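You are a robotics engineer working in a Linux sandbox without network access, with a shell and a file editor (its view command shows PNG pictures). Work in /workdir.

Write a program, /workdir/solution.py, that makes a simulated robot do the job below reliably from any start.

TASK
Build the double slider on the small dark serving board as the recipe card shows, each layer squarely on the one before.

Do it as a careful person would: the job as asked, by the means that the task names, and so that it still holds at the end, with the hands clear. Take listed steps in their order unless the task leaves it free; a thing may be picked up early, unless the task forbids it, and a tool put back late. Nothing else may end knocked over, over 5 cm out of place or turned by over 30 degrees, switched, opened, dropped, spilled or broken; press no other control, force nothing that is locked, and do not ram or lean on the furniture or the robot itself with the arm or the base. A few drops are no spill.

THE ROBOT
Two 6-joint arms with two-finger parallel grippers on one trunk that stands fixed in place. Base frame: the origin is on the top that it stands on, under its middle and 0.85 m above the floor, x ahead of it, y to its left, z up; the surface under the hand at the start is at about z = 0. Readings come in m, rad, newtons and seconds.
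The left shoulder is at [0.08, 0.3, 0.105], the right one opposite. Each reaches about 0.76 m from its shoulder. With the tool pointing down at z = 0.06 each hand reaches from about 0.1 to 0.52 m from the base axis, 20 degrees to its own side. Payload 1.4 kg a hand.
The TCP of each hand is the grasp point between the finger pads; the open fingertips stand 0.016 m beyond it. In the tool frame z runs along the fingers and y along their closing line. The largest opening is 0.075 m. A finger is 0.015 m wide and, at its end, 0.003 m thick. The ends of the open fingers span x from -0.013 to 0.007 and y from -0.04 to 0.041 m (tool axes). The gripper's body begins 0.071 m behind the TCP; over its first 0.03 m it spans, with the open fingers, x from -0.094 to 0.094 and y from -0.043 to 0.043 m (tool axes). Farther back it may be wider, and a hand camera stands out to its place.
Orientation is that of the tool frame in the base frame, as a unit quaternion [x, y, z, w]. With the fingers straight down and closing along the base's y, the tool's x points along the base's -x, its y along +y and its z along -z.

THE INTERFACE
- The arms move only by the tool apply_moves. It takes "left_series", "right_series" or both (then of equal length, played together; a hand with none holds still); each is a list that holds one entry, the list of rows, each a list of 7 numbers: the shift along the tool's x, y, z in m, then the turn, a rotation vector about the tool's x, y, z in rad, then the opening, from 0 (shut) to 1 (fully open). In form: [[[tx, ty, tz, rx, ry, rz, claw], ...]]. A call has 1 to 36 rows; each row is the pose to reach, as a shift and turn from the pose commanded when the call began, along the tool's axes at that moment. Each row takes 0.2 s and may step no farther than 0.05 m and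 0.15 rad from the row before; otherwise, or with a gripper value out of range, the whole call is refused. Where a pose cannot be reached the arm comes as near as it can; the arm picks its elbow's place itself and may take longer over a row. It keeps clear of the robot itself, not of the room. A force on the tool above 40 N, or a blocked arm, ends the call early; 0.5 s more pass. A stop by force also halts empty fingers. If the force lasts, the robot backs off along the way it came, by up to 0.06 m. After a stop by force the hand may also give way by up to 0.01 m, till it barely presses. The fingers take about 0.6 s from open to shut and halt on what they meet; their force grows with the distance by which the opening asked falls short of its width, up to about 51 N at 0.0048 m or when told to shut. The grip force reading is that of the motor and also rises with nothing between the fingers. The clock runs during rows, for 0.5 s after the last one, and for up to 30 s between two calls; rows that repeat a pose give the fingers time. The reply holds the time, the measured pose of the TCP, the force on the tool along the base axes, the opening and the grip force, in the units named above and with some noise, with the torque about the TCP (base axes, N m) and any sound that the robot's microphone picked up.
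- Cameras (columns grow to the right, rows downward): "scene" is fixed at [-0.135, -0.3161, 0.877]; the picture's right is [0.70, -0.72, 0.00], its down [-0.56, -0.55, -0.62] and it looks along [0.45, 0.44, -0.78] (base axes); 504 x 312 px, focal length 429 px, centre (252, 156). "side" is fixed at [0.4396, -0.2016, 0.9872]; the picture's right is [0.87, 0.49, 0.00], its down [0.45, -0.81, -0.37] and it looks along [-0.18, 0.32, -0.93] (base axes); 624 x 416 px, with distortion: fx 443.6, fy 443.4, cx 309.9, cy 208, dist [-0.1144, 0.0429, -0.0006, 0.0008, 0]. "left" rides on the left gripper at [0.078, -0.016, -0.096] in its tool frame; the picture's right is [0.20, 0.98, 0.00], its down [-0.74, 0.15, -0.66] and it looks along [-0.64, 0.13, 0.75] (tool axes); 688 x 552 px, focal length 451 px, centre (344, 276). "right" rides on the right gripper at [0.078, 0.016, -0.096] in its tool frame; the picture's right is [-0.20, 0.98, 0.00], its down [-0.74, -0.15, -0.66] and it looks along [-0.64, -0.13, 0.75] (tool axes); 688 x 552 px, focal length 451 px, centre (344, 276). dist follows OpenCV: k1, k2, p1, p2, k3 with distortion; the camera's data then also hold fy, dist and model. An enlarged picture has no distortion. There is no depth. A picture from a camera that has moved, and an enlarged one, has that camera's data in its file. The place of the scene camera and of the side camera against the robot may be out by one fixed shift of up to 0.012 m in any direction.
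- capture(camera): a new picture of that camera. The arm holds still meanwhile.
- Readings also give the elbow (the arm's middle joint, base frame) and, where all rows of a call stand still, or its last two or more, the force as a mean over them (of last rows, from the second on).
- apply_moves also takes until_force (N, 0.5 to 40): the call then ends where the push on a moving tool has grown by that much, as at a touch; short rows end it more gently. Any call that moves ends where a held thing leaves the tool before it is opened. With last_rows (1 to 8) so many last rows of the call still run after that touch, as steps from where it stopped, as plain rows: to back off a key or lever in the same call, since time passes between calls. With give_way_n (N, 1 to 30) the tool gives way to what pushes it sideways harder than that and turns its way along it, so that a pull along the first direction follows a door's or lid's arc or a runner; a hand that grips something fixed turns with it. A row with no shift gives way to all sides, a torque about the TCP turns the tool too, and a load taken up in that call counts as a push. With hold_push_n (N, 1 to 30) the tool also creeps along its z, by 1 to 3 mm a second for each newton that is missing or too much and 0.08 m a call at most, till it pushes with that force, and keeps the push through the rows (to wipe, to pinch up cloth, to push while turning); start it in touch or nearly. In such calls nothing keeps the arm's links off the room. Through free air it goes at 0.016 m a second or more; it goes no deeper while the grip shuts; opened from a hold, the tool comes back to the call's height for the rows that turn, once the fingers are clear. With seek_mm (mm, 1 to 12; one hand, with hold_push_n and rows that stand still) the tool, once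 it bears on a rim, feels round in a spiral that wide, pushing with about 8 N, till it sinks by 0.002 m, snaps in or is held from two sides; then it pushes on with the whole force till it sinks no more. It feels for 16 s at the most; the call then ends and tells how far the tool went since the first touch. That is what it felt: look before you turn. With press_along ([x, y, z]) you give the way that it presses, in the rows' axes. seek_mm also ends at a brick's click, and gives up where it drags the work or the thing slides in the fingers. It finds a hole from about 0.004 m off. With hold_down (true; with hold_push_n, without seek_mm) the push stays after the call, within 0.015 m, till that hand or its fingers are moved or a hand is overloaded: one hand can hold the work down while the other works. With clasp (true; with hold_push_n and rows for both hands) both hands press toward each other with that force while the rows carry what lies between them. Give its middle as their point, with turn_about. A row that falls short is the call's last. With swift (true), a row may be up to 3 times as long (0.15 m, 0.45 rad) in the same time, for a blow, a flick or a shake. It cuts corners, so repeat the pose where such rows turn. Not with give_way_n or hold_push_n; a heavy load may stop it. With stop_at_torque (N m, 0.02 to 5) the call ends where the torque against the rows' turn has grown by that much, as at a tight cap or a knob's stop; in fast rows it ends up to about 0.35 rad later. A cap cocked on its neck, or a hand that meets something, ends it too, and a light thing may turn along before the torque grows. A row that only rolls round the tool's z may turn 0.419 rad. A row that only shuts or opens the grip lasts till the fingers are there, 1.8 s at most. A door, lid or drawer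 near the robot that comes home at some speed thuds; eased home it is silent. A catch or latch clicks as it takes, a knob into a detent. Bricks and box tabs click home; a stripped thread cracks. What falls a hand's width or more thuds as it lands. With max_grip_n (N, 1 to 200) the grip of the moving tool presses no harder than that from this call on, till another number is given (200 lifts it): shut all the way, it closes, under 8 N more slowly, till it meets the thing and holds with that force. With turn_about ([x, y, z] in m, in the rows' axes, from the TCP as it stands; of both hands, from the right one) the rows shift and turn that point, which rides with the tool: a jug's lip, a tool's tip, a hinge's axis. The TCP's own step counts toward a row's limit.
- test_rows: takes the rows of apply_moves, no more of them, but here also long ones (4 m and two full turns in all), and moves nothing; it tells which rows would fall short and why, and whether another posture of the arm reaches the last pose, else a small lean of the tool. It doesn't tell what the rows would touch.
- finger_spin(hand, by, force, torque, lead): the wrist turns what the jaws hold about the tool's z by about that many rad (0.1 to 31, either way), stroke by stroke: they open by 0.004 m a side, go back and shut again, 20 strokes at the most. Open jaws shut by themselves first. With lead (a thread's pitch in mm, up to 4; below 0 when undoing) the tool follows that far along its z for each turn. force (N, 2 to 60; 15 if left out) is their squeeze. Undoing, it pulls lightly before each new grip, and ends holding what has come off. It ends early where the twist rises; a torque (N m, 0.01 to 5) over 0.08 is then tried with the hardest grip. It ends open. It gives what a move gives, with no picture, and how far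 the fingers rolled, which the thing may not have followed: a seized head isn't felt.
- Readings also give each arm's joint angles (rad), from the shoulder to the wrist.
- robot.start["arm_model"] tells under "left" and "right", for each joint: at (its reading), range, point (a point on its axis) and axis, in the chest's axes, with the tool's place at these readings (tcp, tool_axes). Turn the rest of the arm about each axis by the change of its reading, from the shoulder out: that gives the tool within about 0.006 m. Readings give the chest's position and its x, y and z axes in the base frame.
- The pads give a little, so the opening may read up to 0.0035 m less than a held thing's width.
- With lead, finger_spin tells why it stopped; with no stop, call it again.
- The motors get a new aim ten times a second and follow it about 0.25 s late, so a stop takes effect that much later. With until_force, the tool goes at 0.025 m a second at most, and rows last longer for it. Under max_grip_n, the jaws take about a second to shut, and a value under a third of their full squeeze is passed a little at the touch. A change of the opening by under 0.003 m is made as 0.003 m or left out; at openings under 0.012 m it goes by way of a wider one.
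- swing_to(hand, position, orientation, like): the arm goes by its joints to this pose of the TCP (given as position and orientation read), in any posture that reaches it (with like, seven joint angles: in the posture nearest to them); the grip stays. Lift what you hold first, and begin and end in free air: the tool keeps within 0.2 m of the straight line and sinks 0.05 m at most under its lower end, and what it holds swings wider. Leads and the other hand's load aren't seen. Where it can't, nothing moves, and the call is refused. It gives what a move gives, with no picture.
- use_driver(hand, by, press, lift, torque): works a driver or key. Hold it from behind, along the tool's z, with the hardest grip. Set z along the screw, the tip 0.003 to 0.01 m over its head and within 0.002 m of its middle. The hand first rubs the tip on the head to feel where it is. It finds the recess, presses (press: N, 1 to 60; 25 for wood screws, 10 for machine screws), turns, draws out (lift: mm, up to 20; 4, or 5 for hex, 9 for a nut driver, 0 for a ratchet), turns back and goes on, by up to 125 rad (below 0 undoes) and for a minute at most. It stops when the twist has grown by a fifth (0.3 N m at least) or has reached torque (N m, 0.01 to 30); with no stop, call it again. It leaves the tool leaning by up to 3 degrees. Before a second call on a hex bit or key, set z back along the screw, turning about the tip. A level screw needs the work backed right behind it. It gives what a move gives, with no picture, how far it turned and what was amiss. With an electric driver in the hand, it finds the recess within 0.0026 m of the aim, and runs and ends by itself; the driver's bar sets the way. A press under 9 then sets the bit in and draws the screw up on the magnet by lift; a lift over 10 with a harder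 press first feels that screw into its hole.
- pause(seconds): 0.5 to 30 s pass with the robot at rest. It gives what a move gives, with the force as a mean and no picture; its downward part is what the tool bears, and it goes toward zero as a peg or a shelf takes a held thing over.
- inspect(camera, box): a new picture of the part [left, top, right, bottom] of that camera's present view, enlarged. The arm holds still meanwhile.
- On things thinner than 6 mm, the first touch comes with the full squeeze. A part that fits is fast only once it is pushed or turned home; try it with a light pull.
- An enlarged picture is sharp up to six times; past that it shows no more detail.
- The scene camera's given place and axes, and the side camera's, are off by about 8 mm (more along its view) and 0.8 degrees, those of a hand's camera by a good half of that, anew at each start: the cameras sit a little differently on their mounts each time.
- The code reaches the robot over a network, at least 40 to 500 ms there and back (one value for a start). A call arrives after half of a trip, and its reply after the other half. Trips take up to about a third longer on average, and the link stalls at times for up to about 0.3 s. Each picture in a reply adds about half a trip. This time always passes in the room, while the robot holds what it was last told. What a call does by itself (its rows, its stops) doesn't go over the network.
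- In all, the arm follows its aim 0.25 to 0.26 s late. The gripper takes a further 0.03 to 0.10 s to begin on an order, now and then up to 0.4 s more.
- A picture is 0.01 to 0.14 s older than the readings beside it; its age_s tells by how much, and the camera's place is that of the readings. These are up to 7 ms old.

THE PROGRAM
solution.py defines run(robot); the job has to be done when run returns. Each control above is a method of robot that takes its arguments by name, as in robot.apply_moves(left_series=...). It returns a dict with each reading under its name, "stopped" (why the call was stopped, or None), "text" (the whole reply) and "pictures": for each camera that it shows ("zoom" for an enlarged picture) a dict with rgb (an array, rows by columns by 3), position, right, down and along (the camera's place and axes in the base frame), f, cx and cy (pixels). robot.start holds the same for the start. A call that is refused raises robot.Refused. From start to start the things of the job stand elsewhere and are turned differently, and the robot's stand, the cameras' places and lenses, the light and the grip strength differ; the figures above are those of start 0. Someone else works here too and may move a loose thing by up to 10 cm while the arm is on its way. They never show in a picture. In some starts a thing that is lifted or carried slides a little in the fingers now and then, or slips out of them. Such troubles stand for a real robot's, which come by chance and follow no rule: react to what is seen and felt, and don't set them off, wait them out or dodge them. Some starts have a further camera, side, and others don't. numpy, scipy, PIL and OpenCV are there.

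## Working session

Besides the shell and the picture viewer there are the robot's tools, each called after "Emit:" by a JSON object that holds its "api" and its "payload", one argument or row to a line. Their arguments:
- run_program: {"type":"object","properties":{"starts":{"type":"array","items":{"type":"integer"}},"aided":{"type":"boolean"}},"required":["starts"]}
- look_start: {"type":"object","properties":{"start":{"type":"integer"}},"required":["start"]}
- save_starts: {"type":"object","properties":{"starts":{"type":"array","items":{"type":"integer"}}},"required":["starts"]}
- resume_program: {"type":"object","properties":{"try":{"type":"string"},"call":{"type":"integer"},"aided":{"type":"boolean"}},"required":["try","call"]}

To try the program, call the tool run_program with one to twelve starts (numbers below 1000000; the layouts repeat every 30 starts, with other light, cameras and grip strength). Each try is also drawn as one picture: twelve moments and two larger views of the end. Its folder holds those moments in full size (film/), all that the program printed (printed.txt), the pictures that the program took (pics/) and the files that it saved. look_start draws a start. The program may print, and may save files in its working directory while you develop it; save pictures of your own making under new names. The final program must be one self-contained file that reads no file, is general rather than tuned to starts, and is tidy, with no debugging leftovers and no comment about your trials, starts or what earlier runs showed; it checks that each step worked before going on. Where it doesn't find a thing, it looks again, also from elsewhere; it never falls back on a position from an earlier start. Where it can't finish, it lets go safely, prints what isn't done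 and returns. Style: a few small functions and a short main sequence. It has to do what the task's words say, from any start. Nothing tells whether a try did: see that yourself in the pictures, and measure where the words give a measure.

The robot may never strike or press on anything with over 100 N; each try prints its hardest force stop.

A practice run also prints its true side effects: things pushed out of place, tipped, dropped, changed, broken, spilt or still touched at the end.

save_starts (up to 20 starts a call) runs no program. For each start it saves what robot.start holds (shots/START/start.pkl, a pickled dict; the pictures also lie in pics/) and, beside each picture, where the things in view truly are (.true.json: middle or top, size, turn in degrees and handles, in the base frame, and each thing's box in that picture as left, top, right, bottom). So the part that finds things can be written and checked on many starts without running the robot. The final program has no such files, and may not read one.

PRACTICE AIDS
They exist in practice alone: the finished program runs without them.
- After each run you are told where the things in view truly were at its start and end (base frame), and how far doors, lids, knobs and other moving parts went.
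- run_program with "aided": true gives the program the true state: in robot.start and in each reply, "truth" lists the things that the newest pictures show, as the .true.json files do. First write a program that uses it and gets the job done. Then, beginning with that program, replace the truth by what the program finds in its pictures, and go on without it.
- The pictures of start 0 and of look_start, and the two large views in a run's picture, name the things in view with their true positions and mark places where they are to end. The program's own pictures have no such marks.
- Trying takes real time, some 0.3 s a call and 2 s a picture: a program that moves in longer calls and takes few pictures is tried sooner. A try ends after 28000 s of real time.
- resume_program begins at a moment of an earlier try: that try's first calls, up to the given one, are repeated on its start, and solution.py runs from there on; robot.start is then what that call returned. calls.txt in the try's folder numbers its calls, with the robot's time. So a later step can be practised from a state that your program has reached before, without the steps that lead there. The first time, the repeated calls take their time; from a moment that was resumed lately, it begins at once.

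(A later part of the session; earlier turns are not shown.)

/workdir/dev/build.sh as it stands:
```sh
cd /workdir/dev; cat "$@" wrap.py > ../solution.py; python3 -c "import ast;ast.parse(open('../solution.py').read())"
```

```bash
cd /workdir/dev; ls; wc -l p1_shapes.py p2_arm.py p3_see.py p4_job.py; cat b.sh; cat p4_job.py
```

```text
arm0.py
b.sh
ba.pkl
ba.py
base.py
build.sh
col.py
cr.py
cs.py
ds.py
e1.py
e2.py
e3.py
e4.py
e5.py
ed.py
em.py
ev.py
fe.py
final.py
fing.pkl
fing.py
fm.py
fr.py
ft.py
jt.py
kin.py
lag.py
lf.py
lg.py
lk.py
lo.py
ls.py
m.png
m1.png
m2.png
mont.py
mv.py
p1_shapes.py
p1_shapes_v4.py
p1_v3.py
p2_arm.py
p2_arm_v4.py
p2_v2.py
p2_v3.py
p3_see.py
p3_see_v4.py
p3_v2.py
p3_v3.py
p4_job.py
p4_job_v4.py
p4_v1.py
p4_v2.py
p4_v3.py
pl.py
pv.py
rp.py
rq.py
sh.py
show.py
shp.py
sil.py
sm.py
sm.sh
so.py
sol_026.py
spk.py
st.py
stats.py
t1.py
t2.py
t3.py
t4.py
tt.py
tx.py
u.py
wrap.py
x1.py
x10.py
x2.py
x3.py
x4.py
x5.py
x6.py
x7.py
x8.py
x9.py
  166 p1_shapes.py
  199 p2_arm.py
  293 p3_see.py
  459 p4_job.py
 1117 total
sh /workdir/dev/build.sh p1_shapes.py p2_arm.py p3_see.py p4_job.py
# ---------------------------------------------------------------- the scene

class Scene:
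    """All that is known about the things, kept up to date by looking."""

    def __init__(self, robot):
        self.robot, self.belief = robot, Belief()
        self.arms = [Arm(robot, side, self.belief) for side in ("left", "right")]
        self.cameras = {arm: HandCamera(arm) for arm in self.arms}
        self.board = Thing(self.belief, "board")
        self.foods = [Thing(self.belief, name) for name in RECIPE]
        self.trays = [Thing(self.belief, "tray") for _ in range(2)]
        self.stack, self.glimpses, self.busy = [], {}, None
        self.taken = self.taken_at = self.gripped = None

    def known(self):
        return [t for t in [self.board] + self.foods + self.trays
                if not (t.lost or t.carrier is self.board and self.board.lost)]

    def held(self):
        return next((food for food in self.known() if food.squeezed_to), None)

    def stack_top(self):
        return (self.stack[-1] if self.stack else self.board).top

    def stack_axis(self):
        return (self.stack[0] if self.stack else self.board).position[:2]

    def over_stack(self, point):
        return not self.board.lost and np.linalg.norm(point[:2] - self.stack_axis()) < .035

    def travel_height(self):
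        return max([.05] + [food.top + .022 for food in self.foods if food.carrier is self.board])

    def tray_under(self, point):
        return next((tray for tray in self.trays if not tray.lost and tray.outside(point) < 0), None)

    def floor_at(self, point):
        if not self.board.lost and self.board.outside(point) < 0:
            return HEIGHT["board"]
        return TRAY_FLOOR if self.tray_under(point) or any(tray.lost for tray in self.trays) else 0

    def look(self, arm):
        """Takes a picture, follows the known things in it and searches it for the lost ones."""
        view = self.cameras[arm].capture(empty=not self.held())
        for thing in set(self.known()) - set(self.stack):
            self.belief.loosen(thing.slot, thing.drift())
        before, held = self.belief.state(), self.held()
        filled = held and filling(view, held)
        note("    fill", float(filled or 0))
        support = self.follow(view, self.known())
        first = dict(support)
        gone = [t for t, s in support.items() if s.fit < .4 and s.cover > .35 and t not in self.stack + [held]
                and np.linalg.norm(t.position - view.camera()[0]) < .3]
        if held and filled + support.get(held, Support()).fit < (.4 if held.name in LIMP else .8):
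            gone.append(held)
        if gone:
            self.belief.restore(before)
            for thing in gone:
                thing.lost = True
            support = self.follow(view, self.known())
        for group in ([self.board], self.foods, self.trays):
            support.update(self.search(view, group))
        debug(self, view, support, {t: first.get(t, Support()) for t in gone})
        return support

    def follow(self, view, wanted):
        view.off_board[:] = 1
        if not self.board.lost and in_front(view, self.board, view.camera()):
            blank_out(view.off_board, silhouette(view, self.board, view.camera())[1], 3)
        return align(view, self.belief, self.known(), [t for t in wanted if t not in self.stack[:-1]])

    def sightings(self, view, name):
        """Where in the view a thing of that name may be, apart from the things already known."""
        free, camera = view.free.copy(), view.camera()
        for thing in self.known() * (name not in UNMISTAKABLE):
            if thing.name != "tray" and (thing is not self.board or name == "tray") and in_front(view, thing, camera):
                blank_out(free, silhouette(view, thing, camera)[1], 2)
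        if name in ("tray", "board"):
            free[view.chroma > .85] = 0
            laid_out = [food.position for food in self.foods if not (food.lost or food.carrier)]
            found = [c for c in candidates(view, name, 0, free)
                     if name == "board" or any(np.linalg.norm(c.position - p) < .08 for p in laid_out)]
            return distinct(found, .05)[:4]
        found = candidates(view, name, TRAY_RIBS if name in ON_RIBS else TRAY_FLOOR, free)
        if any(food.grips and food.lost for food in self.foods if food.name == name):
            found += [c for c in candidates(view, name, self.stack_top(), view.free) if self.over_stack(c.position)]
        return distinct(found, .03)[:4]

    def search(self, view, group):
        """Tries the sightings of lost things, best first, and keeps those whose outline fits."""
        support = {}
        found = [c for name in {t.name for t in group if t.lost} for c in self.sightings(view, name)]
        for sighting in sorted(found, key=lambda c: -c.score):
            lost = [t for t in group if t.lost and t.name == sighting.name]
            claimed = any(not t.lost and t not in self.stack and np.linalg.norm(t.position - sighting.position) < .03
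                          for t in group)
            if not lost or claimed and sighting.name not in UNMISTAKABLE:
                continue
            thing = min(lost, key=lambda t: np.linalg.norm(t.position - sighting.position) if t.ever_seen else .12)
            before, carrier, outcomes = self.belief.state(), thing.carrier, []
            for yaw in sighting.yaw + np.pi / 2 * np.arange(2 if thing.name == "tray" else 1):
                self.suppose(view, thing, sighting.position, yaw)
                fitted = self.follow(view, [thing]).get(thing, Support())
                merit = fitted.fit + (ribbing(view, thing) if thing.name == "tray" else 0)
                outcomes.append((merit, fitted, self.belief.state()))
                self.belief.restore(before)
            merit, best, state = max(outcomes, key=lambda outcome: outcome[0])
            note("    try", thing.name, sighting.score, sighting.position * 1e3, *["%.2f %.2f/%.2f" % (o[0], *o[1]) for o in outcomes])
            if best.fit > .68 and best.cover > (.25 if merit > 1.7 else .45):
                self.belief.restore(state)
                support[thing], thing.ever_seen = best, True
            else:
                thing.lost, thing.carrier = True, carrier
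                if sighting.score > .5:
                    self.glimpses[thing.name] = sighting.position
        return support

    def suppose(self, view, thing, position, yaw):
        """Puts the thing where it was sighted, resting on whatever is there."""
        def at(level):
            ray = position - view.camera()[0]
            return position + ray * (level - position[2]) / ray[2]

        height = 0
        if thing is self.board:
            yaw = thing.yaw + wrap(4 * (yaw - thing.yaw)) / 4
        elif thing.grips and self.over_stack(at(self.stack_top())):
            height = self.stack_top()
        elif thing.name != "tray":
            height = self.floor_at(position)
            height = TRAY_RIBS if height == TRAY_FLOOR and thing.name in ON_RIBS else height
        doubt = .004 if thing.grips else .0004 * (thing.name in RECIPE) + .0001
        thing.put(at(height), yaw, (.03, .03, doubt, .3), self.board if height > TRAY_RIBS else None)

    def hints(self, name):
        """Where the fixed cameras see something like the thing."""
        found = []
        for camera in sorted({"scene", "side"} & set(self.robot.start["pictures"])):
            found += self.sightings(View(self.robot.capture(camera=camera)["pictures"][camera]), name)
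        return [c.position for c in distinct(found, .08)[:3]]

    def grasp(self, arm, food):
        """From now on the food rides with the hand. Closing has drawn it to the middle of the fingers."""
        self.taken, self.taken_at, now = food, arm.pose, arm.pose
        arm.level = arm.tool()[1].T @ turn(now.yaw)
        self.gripped = (food.position - now.tip) @ turn(now.yaw) * [1, 0, food.name not in LIMP]
        food.put(now.tip + turn(now.yaw) @ self.gripped, now.yaw, [1e-4] * 4, arm, arm.width)
        food.grips += 1
        note("taken", self.belief.mean[food.slot] * 1e3, arm.width, self.foods.index(food))

    def offset_in_hand(self, food):
        """Where the food is from the fingertips. A small seeming slip is only its bulging in the grip."""
        slip = self.belief.mean[food.slot][:3] - self.gripped
        return self.gripped + slip * ramp(np.linalg.norm(slip), .003, .006)

    def lay_on_stack(self, food, place):
        food.put(np.r_[place[:2], self.stack_top()], food.yaw, (.007, .007, .001, .15), self.board)
        self.taken = None

    def use(self, arm):
        """Only one arm is out at a time; the other waits beside its base."""
        if self.busy not in (None, arm):
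            self.withdraw(self.busy)
        if arm and self.busy is not arm and not self.cameras[arm].finger_views:
            self.withdraw(arm, 0)
        self.busy = arm

    def withdraw(self, arm, outward=.2):
        bearing = outward * np.sign(arm.pivots[0, 1])
        rest = Pose(np.r_[arm.pivots[0, :2] + .21 * turn(bearing)[:2, 0], .11], bearing, 0)
        self.travel(arm, rest)

    def travel(self, arm, pose):
        """Up over everything, then across; farther out if the robot's own body is in the way."""
        high, now, stride = self.travel_height(), arm.pose, .018 if self.held() else .028
        way = [shifted(now, height=high)] * int(now.tip[2] < high - .004)
        if arm.move(*way, pose, stride=stride) == "out of reach" and min(arm.pose.tip[0], pose.tip[0]) < .2:
            detour = [p._replace(tip=np.r_[max(p.tip[0], .2), p.tip[1], max(p.tip[2], high)]) for p in (arm.pose, pose)]
            arm.move(*detour, pose, stride=stride)

    def survey(self, spot):
        """Looks at a spot from close to the nearest arm's base, where nothing can be in the way."""
        arm = self.busy if self.held() else min(self.arms, key=lambda a: np.linalg.norm(a.pivots[0] - spot))
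        bearing, distance = arm.bearing(spot), np.linalg.norm((spot - arm.pivots[0])[:2])
        lean = np.clip(np.arctan2(distance - .12, .21) - .45, 0, .55)
        swings = [0] if lean else [0, -.4, .4, -.8, .8, -1.2, 1.2]
        for radius, swing in product(np.arange(min(distance, .19), .28, .015), swings):
            place = arm.pivots[0, :2] + radius * turn(bearing)[:2, 0]
            pose = Pose(np.r_[place, max(.11 + .06 * lean, self.travel_height())], bearing + swing, lean)
            if arm.reaches(pose):
                self.use(arm)
                self.travel(arm, pose)
                self.look(arm)
                return

    def spots(self, thing):
        if thing.ever_seen:
            yield thing.position
        yield from self.hints(thing.name)
        if not self.held():
            self.use(None)
            yield from self.hints(thing.name)
        for arm, distance, bearing in product(self.arms, (.25, .42), (.1, -.4, -.9, -1.3)):
            yield arm.pivots[0] + distance * turn(bearing * np.sign(arm.pivots[0, 1]))[:, 0]

    def locate(self, *alike):
        """Looks around until one of these things is found, and gives it."""
        name, spots = alike[0].name, self.spots(alike[0])
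        while all(thing.lost for thing in alike):
            spot = next(spots, None)
            if spot is None:
                raise GiveUp("I cannot find the " + name)
            note("survey", name, spot * 1e3)
            self.survey(spot)
            if name in self.glimpses and all(thing.lost for thing in alike):
                note("survey glimpse", self.glimpses[name] * 1e3)
                self.survey(self.glimpses.pop(name))
        return next(thing for thing in alike if not thing.lost)

    def locate_tray(self, food):
        """Looks from several places for the tray that the food may lie in."""
        for offset in ((0, 0, 0), (-.05, 0, 0), (0, -.06, 0), (0, .06, 0)):
            if self.floor_at(food.position) == TRAY_FLOOR and not self.tray_under(food.position):
                note("survey tray")
                self.survey(food.position + offset)


# ---------------------------------------------------------------- picking and placing

SIDESTEPS = np.linspace(-.004, .004, 33)


def approach_opening(food):
    return min(FULL_OPENING, 2 * HALF[food.name][0] + (.008 if food.name in LIMP else .013))


def finger_room(scene, food, tips, yaw):
    """How far the open fingertips stay from the food, from other things and from the trays' rims."""
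    half = approach_opening(food) / 2
    corners = tips[:, None] + np.array(list(product((-.007, .007), (-half - .002, half + .002), [0]))) @ turn(yaw).T
    rooms = [half - HALF[food.name][1] - np.abs((tips - food.position) @ turn(yaw)[:, 1])]
    for thing in scene.known():
        if thing is not food and thing.top > min(tips[0, 2], food.top) - .0015:
            outside = thing.outside(corners)
            rooms.append((np.abs(outside + .0017) - .0017 if thing.name == "tray" else outside).min(1) - .002)
    return np.min(rooms, axis=0)


def hand_is_clear(scene, pose):
    """Whether the gripper's body stays above the table and above all that is near it."""
    hand = hand_outline(pose)
    return hand[:, 2].min() > .02 and not any(np.any((thing.outside(hand) < .03) & (hand[:, 2] < thing.top + .015))
                                              for thing in scene.known())


def grip_poses(scene, arm, food, lean):
    """Ways to take the food, best first: a limp slice along the tray's ribs, a tomato across them."""
    position, bearing = food.position, arm.bearing(food.position)
    floor = scene.stack_top() + .003 if scene.over_stack(position) else scene.floor_at(position)
    height = max(position[2] + KINDS[food.name].tips, floor + .0015)
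    tray, yaws = scene.tray_under(position), bearing + np.radians(np.arange(-96, 97, 6))
    if food.name in LIMP:
        yaws = tray.yaw + np.array([0, np.pi]) if tray else food.yaw + np.arange(4) * np.pi / 2
    if food.name == "cheddar":
        yaws = yaws + wrap(4 * (food.yaw - yaws)) / 4
    ranked = []
    for yaw in yaws:
        tips = np.r_[position[:2], height + .006 * np.sin(lean)] + np.outer(SIDESTEPS, turn(yaw)[:, 1])
        room = finger_room(scene, food, tips, yaw) - .1 * np.abs(SIDESTEPS)
        pose = Pose(tips[room.argmax()], yaw, lean)
        cost = abs(wrap(yaw - bearing)) - 200 * room.max() - 100 * min(arm.clearance(hand_outline(pose)), .015)
        if tray and food.name == "tomato":
            cost += 2 * abs(np.cos(yaw - tray.yaw))
        ranked.append((cost, pose))
    return [pose for _, pose in sorted(ranked, key=lambda entry: entry[0])]


def plan(scene, food):
    """The arm and the most upright grip with which both the food and the stack are in reach."""
    high = scene.travel_height()
    arms = sorted(scene.arms, key=lambda a: np.linalg.norm(a.pivots[0] - food.position))
    tilt = .15 * (food.name in LIMP)
    for leans, arm in product((np.arange(tilt, .46, .05), np.arange(.5, .76, .05)), arms):
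        for lean in leans:
            over = Pose(np.r_[scene.stack_axis(), high], arm.bearing(scene.board.position), lean + tilt)
            if arm.reaches(over) and arm.reaches(shifted(over, -.015)):
                for pose in [p for p in grip_poses(scene, arm, food, lean) if hand_is_clear(scene, p)][:8]:
                    if arm.reaches(pose) and arm.reaches(shifted(pose, height=high)):
                        return arm, pose
    raise GiveUp("no arm reaches both the %s and the board" % food.name)


def standing_back(arm, pose, back, height):
    views = [shifted(pose, share * back, height) for share in (1, .6, .3, 0)]
    return next((view for view in views if arm.reaches(view)), views[-1])


def approach(scene, arm, aim, needed, back, hover, opening=None):
    """Closes in on the pose aim(), with a look after each move. False if something moved or is in the way."""
    def unchanged(goal, slack):
        support = scene.look(arm)
        return all(t in support and not t.lost for t in needed) \
            and np.linalg.norm(aim().tip - goal.tip) < slack and abs(wrap(aim().yaw - goal.yaw)) < .3

    goal = aim()
    scene.travel(arm, standing_back(arm, goal, back, max(scene.travel_height(), .06)))
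    if opening is not None:
        arm.fingers(opening)
    if not unchanged(goal, .02):
        note("approach broken at a distance")
        return False
    for rise, stride, tries, tolerance in ((hover, .012, 4, .0012), (0, .006, 2, .002)):
        for _ in range(tries):
            goal = aim()
            arm.settle(shifted(goal, height=goal.tip[2] + rise), stride=stride)
            if not unchanged(goal, .008):
                note("approach broken", rise)
                return False
            miss = (arm.pose.tip - aim().tip - [0, 0, rise]) @ turn(goal.yaw)
            note("  miss", rise, miss * 1e3)
            if np.all(np.abs(miss) < [.0025, tolerance, .003 if rise else .002]):
                break
    note("arrived", (arm.pose.tip - aim().tip) * 1e3)
    return np.all(np.abs(miss) < [.005, .004, .003])


def pick(scene, food):
    """Takes the food up. Gives the lean of the grip, or None if the food is not in the hand."""
    arm, pose = plan(scene, food)
    note("plan", food.name, arm.side, pose.lean, wrap(pose.yaw - arm.bearing(pose.tip)), arm.clearance(hand_outline(pose)))
    scene.use(arm)

    def aim():
        return min(grip_poses(scene, arm, food, pose.lean), key=lambda p: abs(wrap(p.yaw - pose.yaw)))

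    if not approach(scene, arm, aim, [food], .035, food.top + .012 - pose.tip[2], approach_opening(food)):
        return None
    if food.name in LIMP and not arm.touch_down():
        note("no touch")
        return None
    now = arm.pose
    grip = max(KINDS[food.name].grip - .0035 * food.grips * (food.name in LIMP), .013)
    arm.fingers(grip, FOLD_FORCE if food.name in LIMP else GRIP_FORCE)
    if arm.width > grip + .008:
        note("too wide", arm.width)
        arm.fingers(approach_opening(food))
        return None
    scene.grasp(arm, food)
    above = shifted(now, height=max(scene.travel_height(), now.tip[2] + .025))
    arm.move(above, standing_back(arm, above, .03, above.tip[2]), stride=.008)
    scene.look(arm)
    note("held", scene.belief.mean[food.slot] * 1e3, arm.width)
    return pose.lean if scene.held() else None


def place(scene, food, lean):
    """Lowers the held food to just above the stack's axis and lets go."""
    arm = scene.busy

    def aim():
        yaw, held = arm.bearing(scene.board.position), scene.offset_in_hand(food)
        tip = np.r_[scene.stack_axis(), scene.stack_top() + .002] - turn(yaw) @ held
        tip[2] = max(tip[2], scene.stack_top() + (.006 if food.name in LIMP else .002) + .006 * np.sin(lean))
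        poses = [Pose(tip + [0, 0, .03 * more], yaw, lean + more) for more in np.arange(0, .36, .05)]
        return next((p for p in poses if arm.reaches(shifted(p, height=p.tip[2] + .012))), poses[-1])

    for _ in range(5):
        scene.locate(scene.board)
        if not scene.held():
            return
        if approach(scene, arm, aim, [food, scene.board], .055, .012):
            note("release", scene.belief.mean[food.slot] * 1e3, arm.width, scene.foods.index(food))
            scene.lay_on_stack(food, food.position)
            arm.fingers(FULL_OPENING)
            review(scene, food)
            note("placed", scene.belief.mean[food.slot] * 1e3)
            return


def review(scene, food):
    """Rises clear of the stack and looks at how its top layer lies."""
    arm = scene.busy
    above = shifted(arm.pose, height=food.top + .01)
    arm.move(above, standing_back(arm, above, .04, food.top + .02), stride=.01)
    scene.look(arm)


def nudge(scene, food):
    """Pushes a slice by its edge toward the stack's axis, with the shut fingertips."""
    arm, offset = scene.busy, food.position[:2] - scene.stack_axis()
    outward, yaw = np.r_[offset / np.linalg.norm(offset), 0], arm.bearing(food.position)
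    edge = np.max(SURFACE[food.name] @ food.frame()[1].T @ outward) - .001
    finger = np.abs(outward @ turn(yaw)) @ [.0065, .003, 0]

    def beside(centre, distance):
        tip = np.r_[centre[:2], scene.stack_top() - .006] + outward * (distance + finger)
        poses = [Pose(tip, yaw, lean) for lean in np.arange(0, .76, .05)]
        return next((p for p in poses if arm.reaches(shifted(p, -.01, tip[2] + .03))), poses[-1])

    note("nudge", offset * 1e3, offset @ turn(yaw)[:2, :2] * 1e3)
    if approach(scene, arm, lambda: beside(food.position, edge + .008), [food, scene.board], .04, .016, opening=0):
        start, end = arm.pose, beside(scene.stack_axis(), max(edge, HALF[scene.stack[-1].name][0] + .0025))
        arm.settle(start._replace(tip=end.tip), stride=.003)
        arm.move(start._replace(tip=end.tip + .006 * outward), stride=.004)
        scene.lay_on_stack(food, scene.stack_axis() + offset / 4)
        review(scene, food)
        note("nudged", (food.position[:2] - scene.stack_axis()) * 1e3)


def put_back(scene):
    """If something may still be in the fingers, opens them just over the place where they took it."""
    arm, food, scene.taken = scene.busy, scene.taken, None
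    if food and (food.lost or scene.held()):
        height = scene.taken_at.tip[2] + (.006 + HEIGHT[food.name] if food.lost else .003)
        scene.travel(arm, shifted(scene.taken_at, height=max(scene.travel_height(), height)))
        arm.move(shifted(scene.taken_at, height=height), stride=.008)
        arm.fingers(approach_opening(food))
        food.put(scene.taken_at.tip, food.yaw, [.01] * 4)
        food.lost = True


def add_layer(scene, name):
    """Works on one layer until it is seen to lie on the stack's axis."""
    spare = [food for food in scene.foods if food.name == name and food not in scene.stack]
    slack = KINDS[name].slack
    for arm in scene.arms:
        arm.caution = 0
    for _ in range(12):
        food = scene.locate(*([f for f in spare if f.grips] or spare))
        scene.locate(scene.board)
        if food.lost:
            continue
        miss = np.linalg.norm(food.position[:2] - scene.stack_axis())
        if miss < slack:
            scene.stack.append(food)
            note("stacked", scene.foods.index(food))
            return
        slack += .0015 * (miss < .02)
        if name in LIMP and scene.over_stack(food.position):
            nudge(scene, food)
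            continue
        scene.locate_tray(food)
        lean = None if food.lost else pick(scene, food)
        if lean is not None:
            place(scene, food, lean)
        put_back(scene)
    raise GiveUp("the %s will not sit squarely on the stack" % name)


def run(robot):
    scene = Scene(robot)
    try:
        for name in RECIPE:
            add_layer(scene, name)
    except (GiveUp, robot.Refused) as reason:
        print("Not done: %s. Still to be stacked: %s." % (reason, ", ".join(RECIPE[len(scene.stack):])))
    put_back(scene)
    scene.use(None)
```

```bash
cd /workdir/dev; cat p3_see.py
```

```text
# ---------------------------------------------------------------- pictures

# the side view of a finger in the tool's axes; y counts outward from its inner face
FINGER = np.array([(-.0432, 0, -.035), (-.0263, 0, -.01), (-.0065, 0, .016), (.0055, 0, .016),
                   (.0055, .0028, .016), (.006, .0058, -.004), (.0072, .0094, -.02), (.007, .0184, -.04)])
FINGER_ROOT = np.array([(.012, 0, -.065), (.012, .04, -.06), (-.05, 0, -.06)])
GRIPPER_ROW = 455
CAMERA_MOUNT = {"left": ((.0783, -.0164, -.0967), (-.5999, -.4882, 1.3035)),
                "right": ((.0782, .0162, -.0961), (-.515, -.6331, 1.6895))}
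CELL = .002
TABLE = np.stack(np.meshgrid(np.arange(-.06, .68, CELL), np.arange(-.6, .6, CELL), indexing="ij"), -1)


def ramp(value, low, high):
    return np.clip((value - low) / (high - low), 0, 1)


def smooth(image, sigma):
    return cv2.GaussianBlur(image, (0, 0), sigma)


def sample(image, pixels, border=cv2.BORDER_REPLICATE):
    pixels = np.clip(pixels, -1e4, 1e4).astype(np.float32)
    return cv2.remap(image, pixels[..., 0], pixels[..., 1], cv2.INTER_LINEAR, borderMode=border)


def blank_out(mask, pixels, margin):
    hull = cv2.convexHull(np.clip(pixels, -1e4, 1e4).astype(np.int32))
    cv2.fillConvexPoly(mask, hull, 0)
    cv2.polylines(mask, [hull], True, 0, 2 * margin)


def given_camera(picture):
    axes = np.transpose([picture[key] for key in ("right", "down", "along")])
    return np.array(picture["position"]), Rotation.from_matrix(axes).as_matrix()


class View:
    """A picture with its camera. Hue and chroma come from channel ratios, which shade hardly changes."""

    def __init__(self, picture, hand=None):
        self.rgb, self.hand, self.given = smooth(picture["rgb"].astype(np.float32), .8), hand, given_camera(picture)
        self.focal = np.array([picture["f"], picture.get("fy", picture["f"])])
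        self.centre = np.array([picture["cx"], picture["cy"]]) - .5
        self.distortion, self.reach = picture.get("dist"), .46 if hand else 3
        log = np.log(self.rgb + 8)
        red, yellow = log[..., 0] - log[..., 1], log[..., 1] - log[..., 2]
        grey = (np.hypot(red, yellow) < .25) & (np.abs(self.rgb.max(-1) - 145) < 100)
        if grey.mean() > .02:
            red, yellow = red - np.median(red[grey]), yellow - np.median(yellow[grey])
        self.hue, self.chroma, self.light = np.degrees(np.arctan2(yellow, red)), np.hypot(red, yellow), log.mean(-1)
        self.free = np.pad(np.ones(np.subtract(self.light.shape, 8), np.uint8), 4)
        self.off_board, self.maps = np.ones_like(self.free), {}

    def camera(self, mean=None):
        if not self.hand:
            return self.given
        (tcp, axes), (offset, turned) = self.hand.arm.tool(mean), self.hand.mount
        return tcp + axes @ offset, axes @ turned

    def project(self, points, camera):
        local = (points - camera[0]) @ camera[1]
        ray = local[..., :2] / np.maximum(local[..., 2:], 1e-3)
        if self.distortion is not None:
            square = np.minimum(np.square(ray).sum(-1, keepdims=True), 1.5)
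            ray = ray * (1 + self.distortion[0] * square + self.distortion[1] * square ** 2)
        return ray * self.focal + self.centre

    def speckle(self):
        xx, yy, xy = (cv2.Sobel(smooth(np.log(self.rgb.mean(-1) + 20), 3), -1, *order)
                      for order in ((2, 0), (0, 2), (1, 1)))
        return ramp(smooth(np.abs(np.abs(xx + yy) / 2 - np.hypot((xx - yy) / 2, xy)), 4), .0014, .0028)

    def within(self, first, last, low, high):
        if (first, last) not in self.maps:
            self.maps[first, last] = ramp(np.minimum(self.hue - first, last - self.hue), -5, 5) \
                * ramp(self.chroma, .6 * low, 1.4 * low) * ramp(self.chroma, 1.15 * high, .85 * high)
        return self.maps[first, last]

    def likeness(self, name):
        """How much each pixel looks like the thing. On the board only its speckle tells a patty."""
        if name not in self.maps:
            if name == "tray":
                self.maps[name] = .9 * self.light - self.chroma
            elif name == "speckle":
                self.maps[name] = self.speckle()
            else:
                self.maps[name] = self.within(*KINDS[name].colours[0])
        if name == "patty" and not self.off_board.all():
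            return self.maps[name] * np.maximum(self.off_board, self.likeness("speckle"))
        return self.maps[name]


class HandCamera:
    """A hand camera. It learns where it sits from the outlines of the fingers in its first pictures."""

    def __init__(self, arm):
        self.arm, self.finger_views = arm, []
        offset, turned = CAMERA_MOUNT[arm.side]
        self.nominal = self.mount = np.array(offset), Rotation.from_rotvec(turned).as_matrix()
        self.last_place, axes, _ = arm.chain(arm.joints)
        position, given_axes = given_camera(arm.robot.start["pictures"][arm.side])
        self.tool_in_camera = (self.last_place - position) @ given_axes, given_axes.T @ axes

    def capture(self, empty):
        arm = self.arm
        view = View(arm.robot.capture(camera=arm.side)["pictures"][arm.side], self)
        place = view.given[0] + view.given[1] @ self.tool_in_camera[0]
        arm.joints = arm.solve(place, view.given[1] @ self.tool_in_camera[1], arm.joints)
        share = min(1, .3 + np.linalg.norm(place - self.last_place) / .15)
        arm.blur(.004 * share, .0012 * share)
        self.last_place = place
        if empty and len(self.finger_views) < 5:
            self.finger_views.append((view, arm.width))
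            before, self.mount = self.mount, self.find_mount()
            arm.blur(0, np.linalg.norm(self.mount[0] - before[0]))
        finger = np.vstack([FINGER, FINGER_ROOT]) + [0, arm.width / 2, 0]
        for side in (1, -1):
            blank_out(view.free, view.project(finger * [1, side, 1], self.mount), 6)
        view.free[GRIPPER_ROW:] = 0
        return view

    def find_mount(self):
        offset, turned = self.nominal
        along = np.tile(np.diff(FINGER, axis=0), (6, 1))
        edge = np.tile(FINGER[:-1], (6, 1)) + along * np.linspace(.1, .9, 6).repeat(len(FINGER) - 1)[:, None]
        for span, count, blur in ((.013, 27, 2.), (.0015, 13, 1.), (.0003, 7, .8)):
            steps = np.linspace(-span, span, count)
            trials, score = offset + np.stack(np.meshgrid(steps, steps, steps), -1).reshape(-1, 1, 3), 0
            for (view, width), side in product(self.finger_views, ([1, 1, 1], [1, -1, 1])):
                image = smooth(np.sqrt(view.rgb + 4), blur)
                points, ahead = ((p + [0, width / 2, 0]) * side for p in (edge, edge + .01 * along))
                normal = (view.project(ahead, self.nominal) - view.project(points, self.nominal))[:, ::-1]
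                normal *= [blur, -blur] / np.linalg.norm(normal, axis=1)[:, None]
                pixels = view.project(points, (trials, turned))
                contrast = np.abs(sample(image, pixels + normal) - sample(image, pixels - normal)).mean(-1)
                score = score + np.tanh(contrast / .7).sum(1)
            offset = trials[np.argmax(score), 0]
        return offset, turned


def silhouette(view, thing, camera):
    """Evenly spaced points of the thing's outline in the view: own axes, pixels and outward normals."""
    origin, axes = thing.frame()
    points = SURFACE[thing.name]
    pixels = view.project(origin + points @ axes.T, camera)
    hull = cv2.convexHull(pixels.astype(np.float32), returnPoints=False)[:, 0]
    hull = np.r_[hull, hull[0]]
    length = np.r_[0, np.cumsum(np.linalg.norm(np.diff(pixels[hull], axis=0), axis=1))]
    stops = np.linspace(0, length[-1], int(np.clip(length[-1] / 7, 24, 160)), endpoint=False)
    points = thing.deformed(np.stack([np.interp(stops, length, points[hull, k]) for k in range(3)], 1))
    pixels = view.project(origin + points @ axes.T, camera)
    tangent = np.roll(pixels, -1, 0) - np.roll(pixels, 1, 0)
    return points, pixels, tangent[:, ::-1] * [1, -1] / (np.linalg.norm(tangent, axis=1)[:, None] + 1e-9)


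def in_front(view, thing, camera):
    origin, axes = thing.frame()
    depth = (origin + SURFACE[thing.name] @ axes.T - camera[0]) @ camera[1][:, 2]
    return depth.min() > .02 and np.linalg.norm(origin - camera[0]) < view.reach


def find_edges(view, name, pixels, normals, reach):
    """Searches along each normal for the place where the thing's colour ends."""
    steps = np.arange(-reach - 4, reach + 5)
    lines = pixels[:, None] + normals[:, None] * steps[:, None]
    rgb, like = sample(view.rgb, lines), sample(view.likeness(name), lines)
    for fringe in KINDS[name].colours[1:]:
        telling = sample(view.off_board | (name == "tomato"), lines)
        like = np.maximum(like, sample(view.within(*fringe), lines) * telling)
    if name == "board":
        like = like * (.4 + .6 * ramp(sample(view.chroma, lines), .2, .42))
    drop = np.clip((like[:, :-8] + like[:, 1:-7] - like[:, 7:-1] - like[:, 8:]) / 2, 0, 1)
    slope = np.linalg.norm(rgb[:, 2:] - rgb[:, :-2], axis=-1)
    rows, best = np.arange(len(rgb)), np.argmax(drop * np.sqrt(slope[:, 3:-3]), axis=1)
    before, peak, after = (slope[rows, best + k] for k in (2, 3, 4))
    fine = np.clip(.5 * (before - after) / np.minimum(before - 2 * peak + after, -1e-6), -1, 1)
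    return drop[rows, best] > .3, steps[best + 4] + fine


Trace = namedtuple("Trace", "thing points pixels normals noise shown")
# the share of the visible outline that has an edge, and the share of the outline that is visible
Support = namedtuple("Support", "fit cover", defaults=(0, 0))


def trace(view, things, wanted, reach):
    """The edges found around the visible part of each wanted thing's outline."""
    camera, free, traces = view.camera(), view.free.copy(), []
    outlines = {thing: silhouette(view, thing, camera) for thing in things if in_front(view, thing, camera)}
    for thing in sorted(outlines, key=lambda t: (not t.squeezed_to, t.name == "tray", -t.top - .003 * bool(t.grips))):
        (points, pixels, normals), clear = outlines[thing], free.copy()
        for other in outlines:
            if other is not thing and other.name == LOOKS_LIKE.get(thing.name):
                blank_out(clear, outlines[other][1], 6)
        shown = sample(clear, pixels[None], cv2.BORDER_CONSTANT)[0] > 0
        blank_out(free, pixels, 6)
        if thing in wanted and shown.sum() >= 8:
            noise = max(1., thing.roughness() * view.focal[0] / np.linalg.norm(thing.position - camera[0]))
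            found, gap = find_edges(view, thing.name, pixels[shown], normals[shown], max(reach, int(1.5 * noise)))
            edges = pixels[shown] + normals[shown] * gap[:, None]
            traces.append(Trace(thing, points[shown][found], edges[found], normals[shown][found], noise, shown))
    return traces


def misfits(view, traces, mean):
    camera, gaps = view.camera(mean), []
    for t in traces:
        origin, axes = t.thing.frame(mean)
        gaps.append(((view.project(origin + t.points @ axes.T, camera) - t.pixels) * t.normals).sum(1))
    return gaps


def align(view, belief, things, wanted):
    """Fits the arm's errors and the wanted things' places to the picture; gives each thing's Support."""
    prior, weight = belief.mean.copy(), np.linalg.inv(belief.cov)
    for reach in (36, 24, 14, 9, 7):
        traces = trace(view, things, wanted, reach)
        if not traces:
            belief.mean = prior
            return {}
        owners = {view.hand.arm} | {owner for t in traces for owner in (t.thing, t.thing.carrier) if owner}
        noise = np.concatenate([np.full(len(t.points), t.noise) for t in traces])
        gaps = np.concatenate(misfits(view, traces, belief.mean))
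        jacobian, step = np.zeros((len(gaps), len(prior))), np.zeros(len(prior))
        for k in np.concatenate([np.r_[owner.slot] for owner in owners]):
            nudged = belief.mean + 1e-6 * (np.arange(len(prior)) == k)
            jacobian[:, k] = (np.concatenate(misfits(view, traces, nudged)) - gaps) / 1e-6
        for scale in (reach / 2, reach / 4, reach / 7):
            trust = 1 / (1 + np.square((gaps + jacobian @ step) / np.maximum(scale, noise))) / np.square(2.5 * noise)
            hessian = weight + jacobian.T @ (jacobian * trust[:, None])
            step = -np.linalg.solve(hessian, weight @ (belief.mean - prior) + jacobian.T @ (trust * gaps))
        belief.mean = belief.mean + step
    belief.cov = np.linalg.inv(hessian)
    return {t.thing: Support((np.abs(gaps) < 1.2 + 1.5 * t.noise).sum() / t.shown.sum(), t.shown.mean())
            for t, gaps in zip(traces, misfits(view, traces, belief.mean))}


def ribbing(view, tray):
    """How clearly the tray shows ribs that run along its length."""
    origin, axes = tray.frame()
    steps = np.arange(-.07, .07, .001)
    plane = np.stack(np.meshgrid(steps, steps, [TRAY_RIBS], indexing="ij"), -1)[:, :, 0]
    pixels = view.project(origin + plane @ axes.T, view.camera())
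    bare = cv2.erode(sample(view.free * (view.chroma < .35), pixels, cv2.BORDER_CONSTANT), np.ones((7, 7)))
    across, along = (np.sum(np.abs(slope) * bare) for slope in np.gradient(sample(view.light, pixels)))
    return ramp((across - along) / (bare.sum() + 300), .02, .045)


def filling(view, thing):
    """The share of the thing's outline that is filled with its colour."""
    pixels = silhouette(view, thing, view.camera())[1]
    inside = pixels.mean(0) + np.array([.3, .55, .8])[:, None, None] * (pixels - pixels.mean(0))
    free = sample(view.free, inside, cv2.BORDER_CONSTANT)
    return (sample(view.likeness(thing.name), inside) * free).sum() / max(free.sum(), 1)


Candidate = namedtuple("Candidate", "score name position yaw")


def candidates(view, name, height, free):
    """Places at that height where the picture, seen from above, has the thing's colour in its shape."""
    camera, rise = view.camera(), HEIGHT[name] * (.5 if name == "crown" else .8)
    near = np.abs(TABLE - camera[0][:2]) < view.reach
    plane = TABLE[near[:, 0, 0]][:, near[0, :, 1]]
    plane = np.dstack([plane, np.full(plane.shape[:2], height + rise)])
    pixels = view.project(plane, camera)
    valid = sample(free.astype(np.float32), pixels, cv2.BORDER_CONSTANT)
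    valid *= np.linalg.norm(plane - camera[0], axis=-1) < view.reach
    like = sample(smooth(view.likeness(name), 1), pixels) * valid
    span = int(np.hypot(*HALF[name][:2]) / CELL) + 8
    cells = np.stack(np.meshgrid(*[np.arange(-span, span + 1) * CELL] * 2, [0], indexing="ij"), -1)[:, :, 0]
    found = []
    for yaw in np.radians(np.arange(0, {"tray": 180, "board": 90, "cheddar": 90, "lettuce": 90}.get(name, 1), 9)):
        distance, means, cover = distance_outside(name, cells @ turn(yaw)), [], 1
        for band in ((distance > -.03) & (distance < -.001), (distance > .003) & (distance < .012)):
            seen, total = (cv2.filter2D(image, -1, band / band.sum(), borderType=0) for image in (valid, like))
            means, cover = means + [total / (seen + .01)], np.minimum(cover, seen)
        score = (means[0] - means[1]) * ramp(cover, .1, .7)
        peaks = np.argwhere((score > .35) & (score == cv2.dilate(score, np.ones((21, 21)))))
        found += [Candidate(score[i, j], name, plane[i, j] - [0, 0, rise], yaw) for i, j in peaks]
    return found


def distinct(found, spacing):
    """The best candidates, without those that repeat a better one."""
    kept = []
    for new in sorted(found, key=lambda c: -c.score):
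        if not any(np.linalg.norm(new.position - old.position) < spacing
                   and (new.name != "tray" or np.cos(2 * (new.yaw - old.yaw)) > -.7) for old in kept):
            kept.append(new)
    return kept
```

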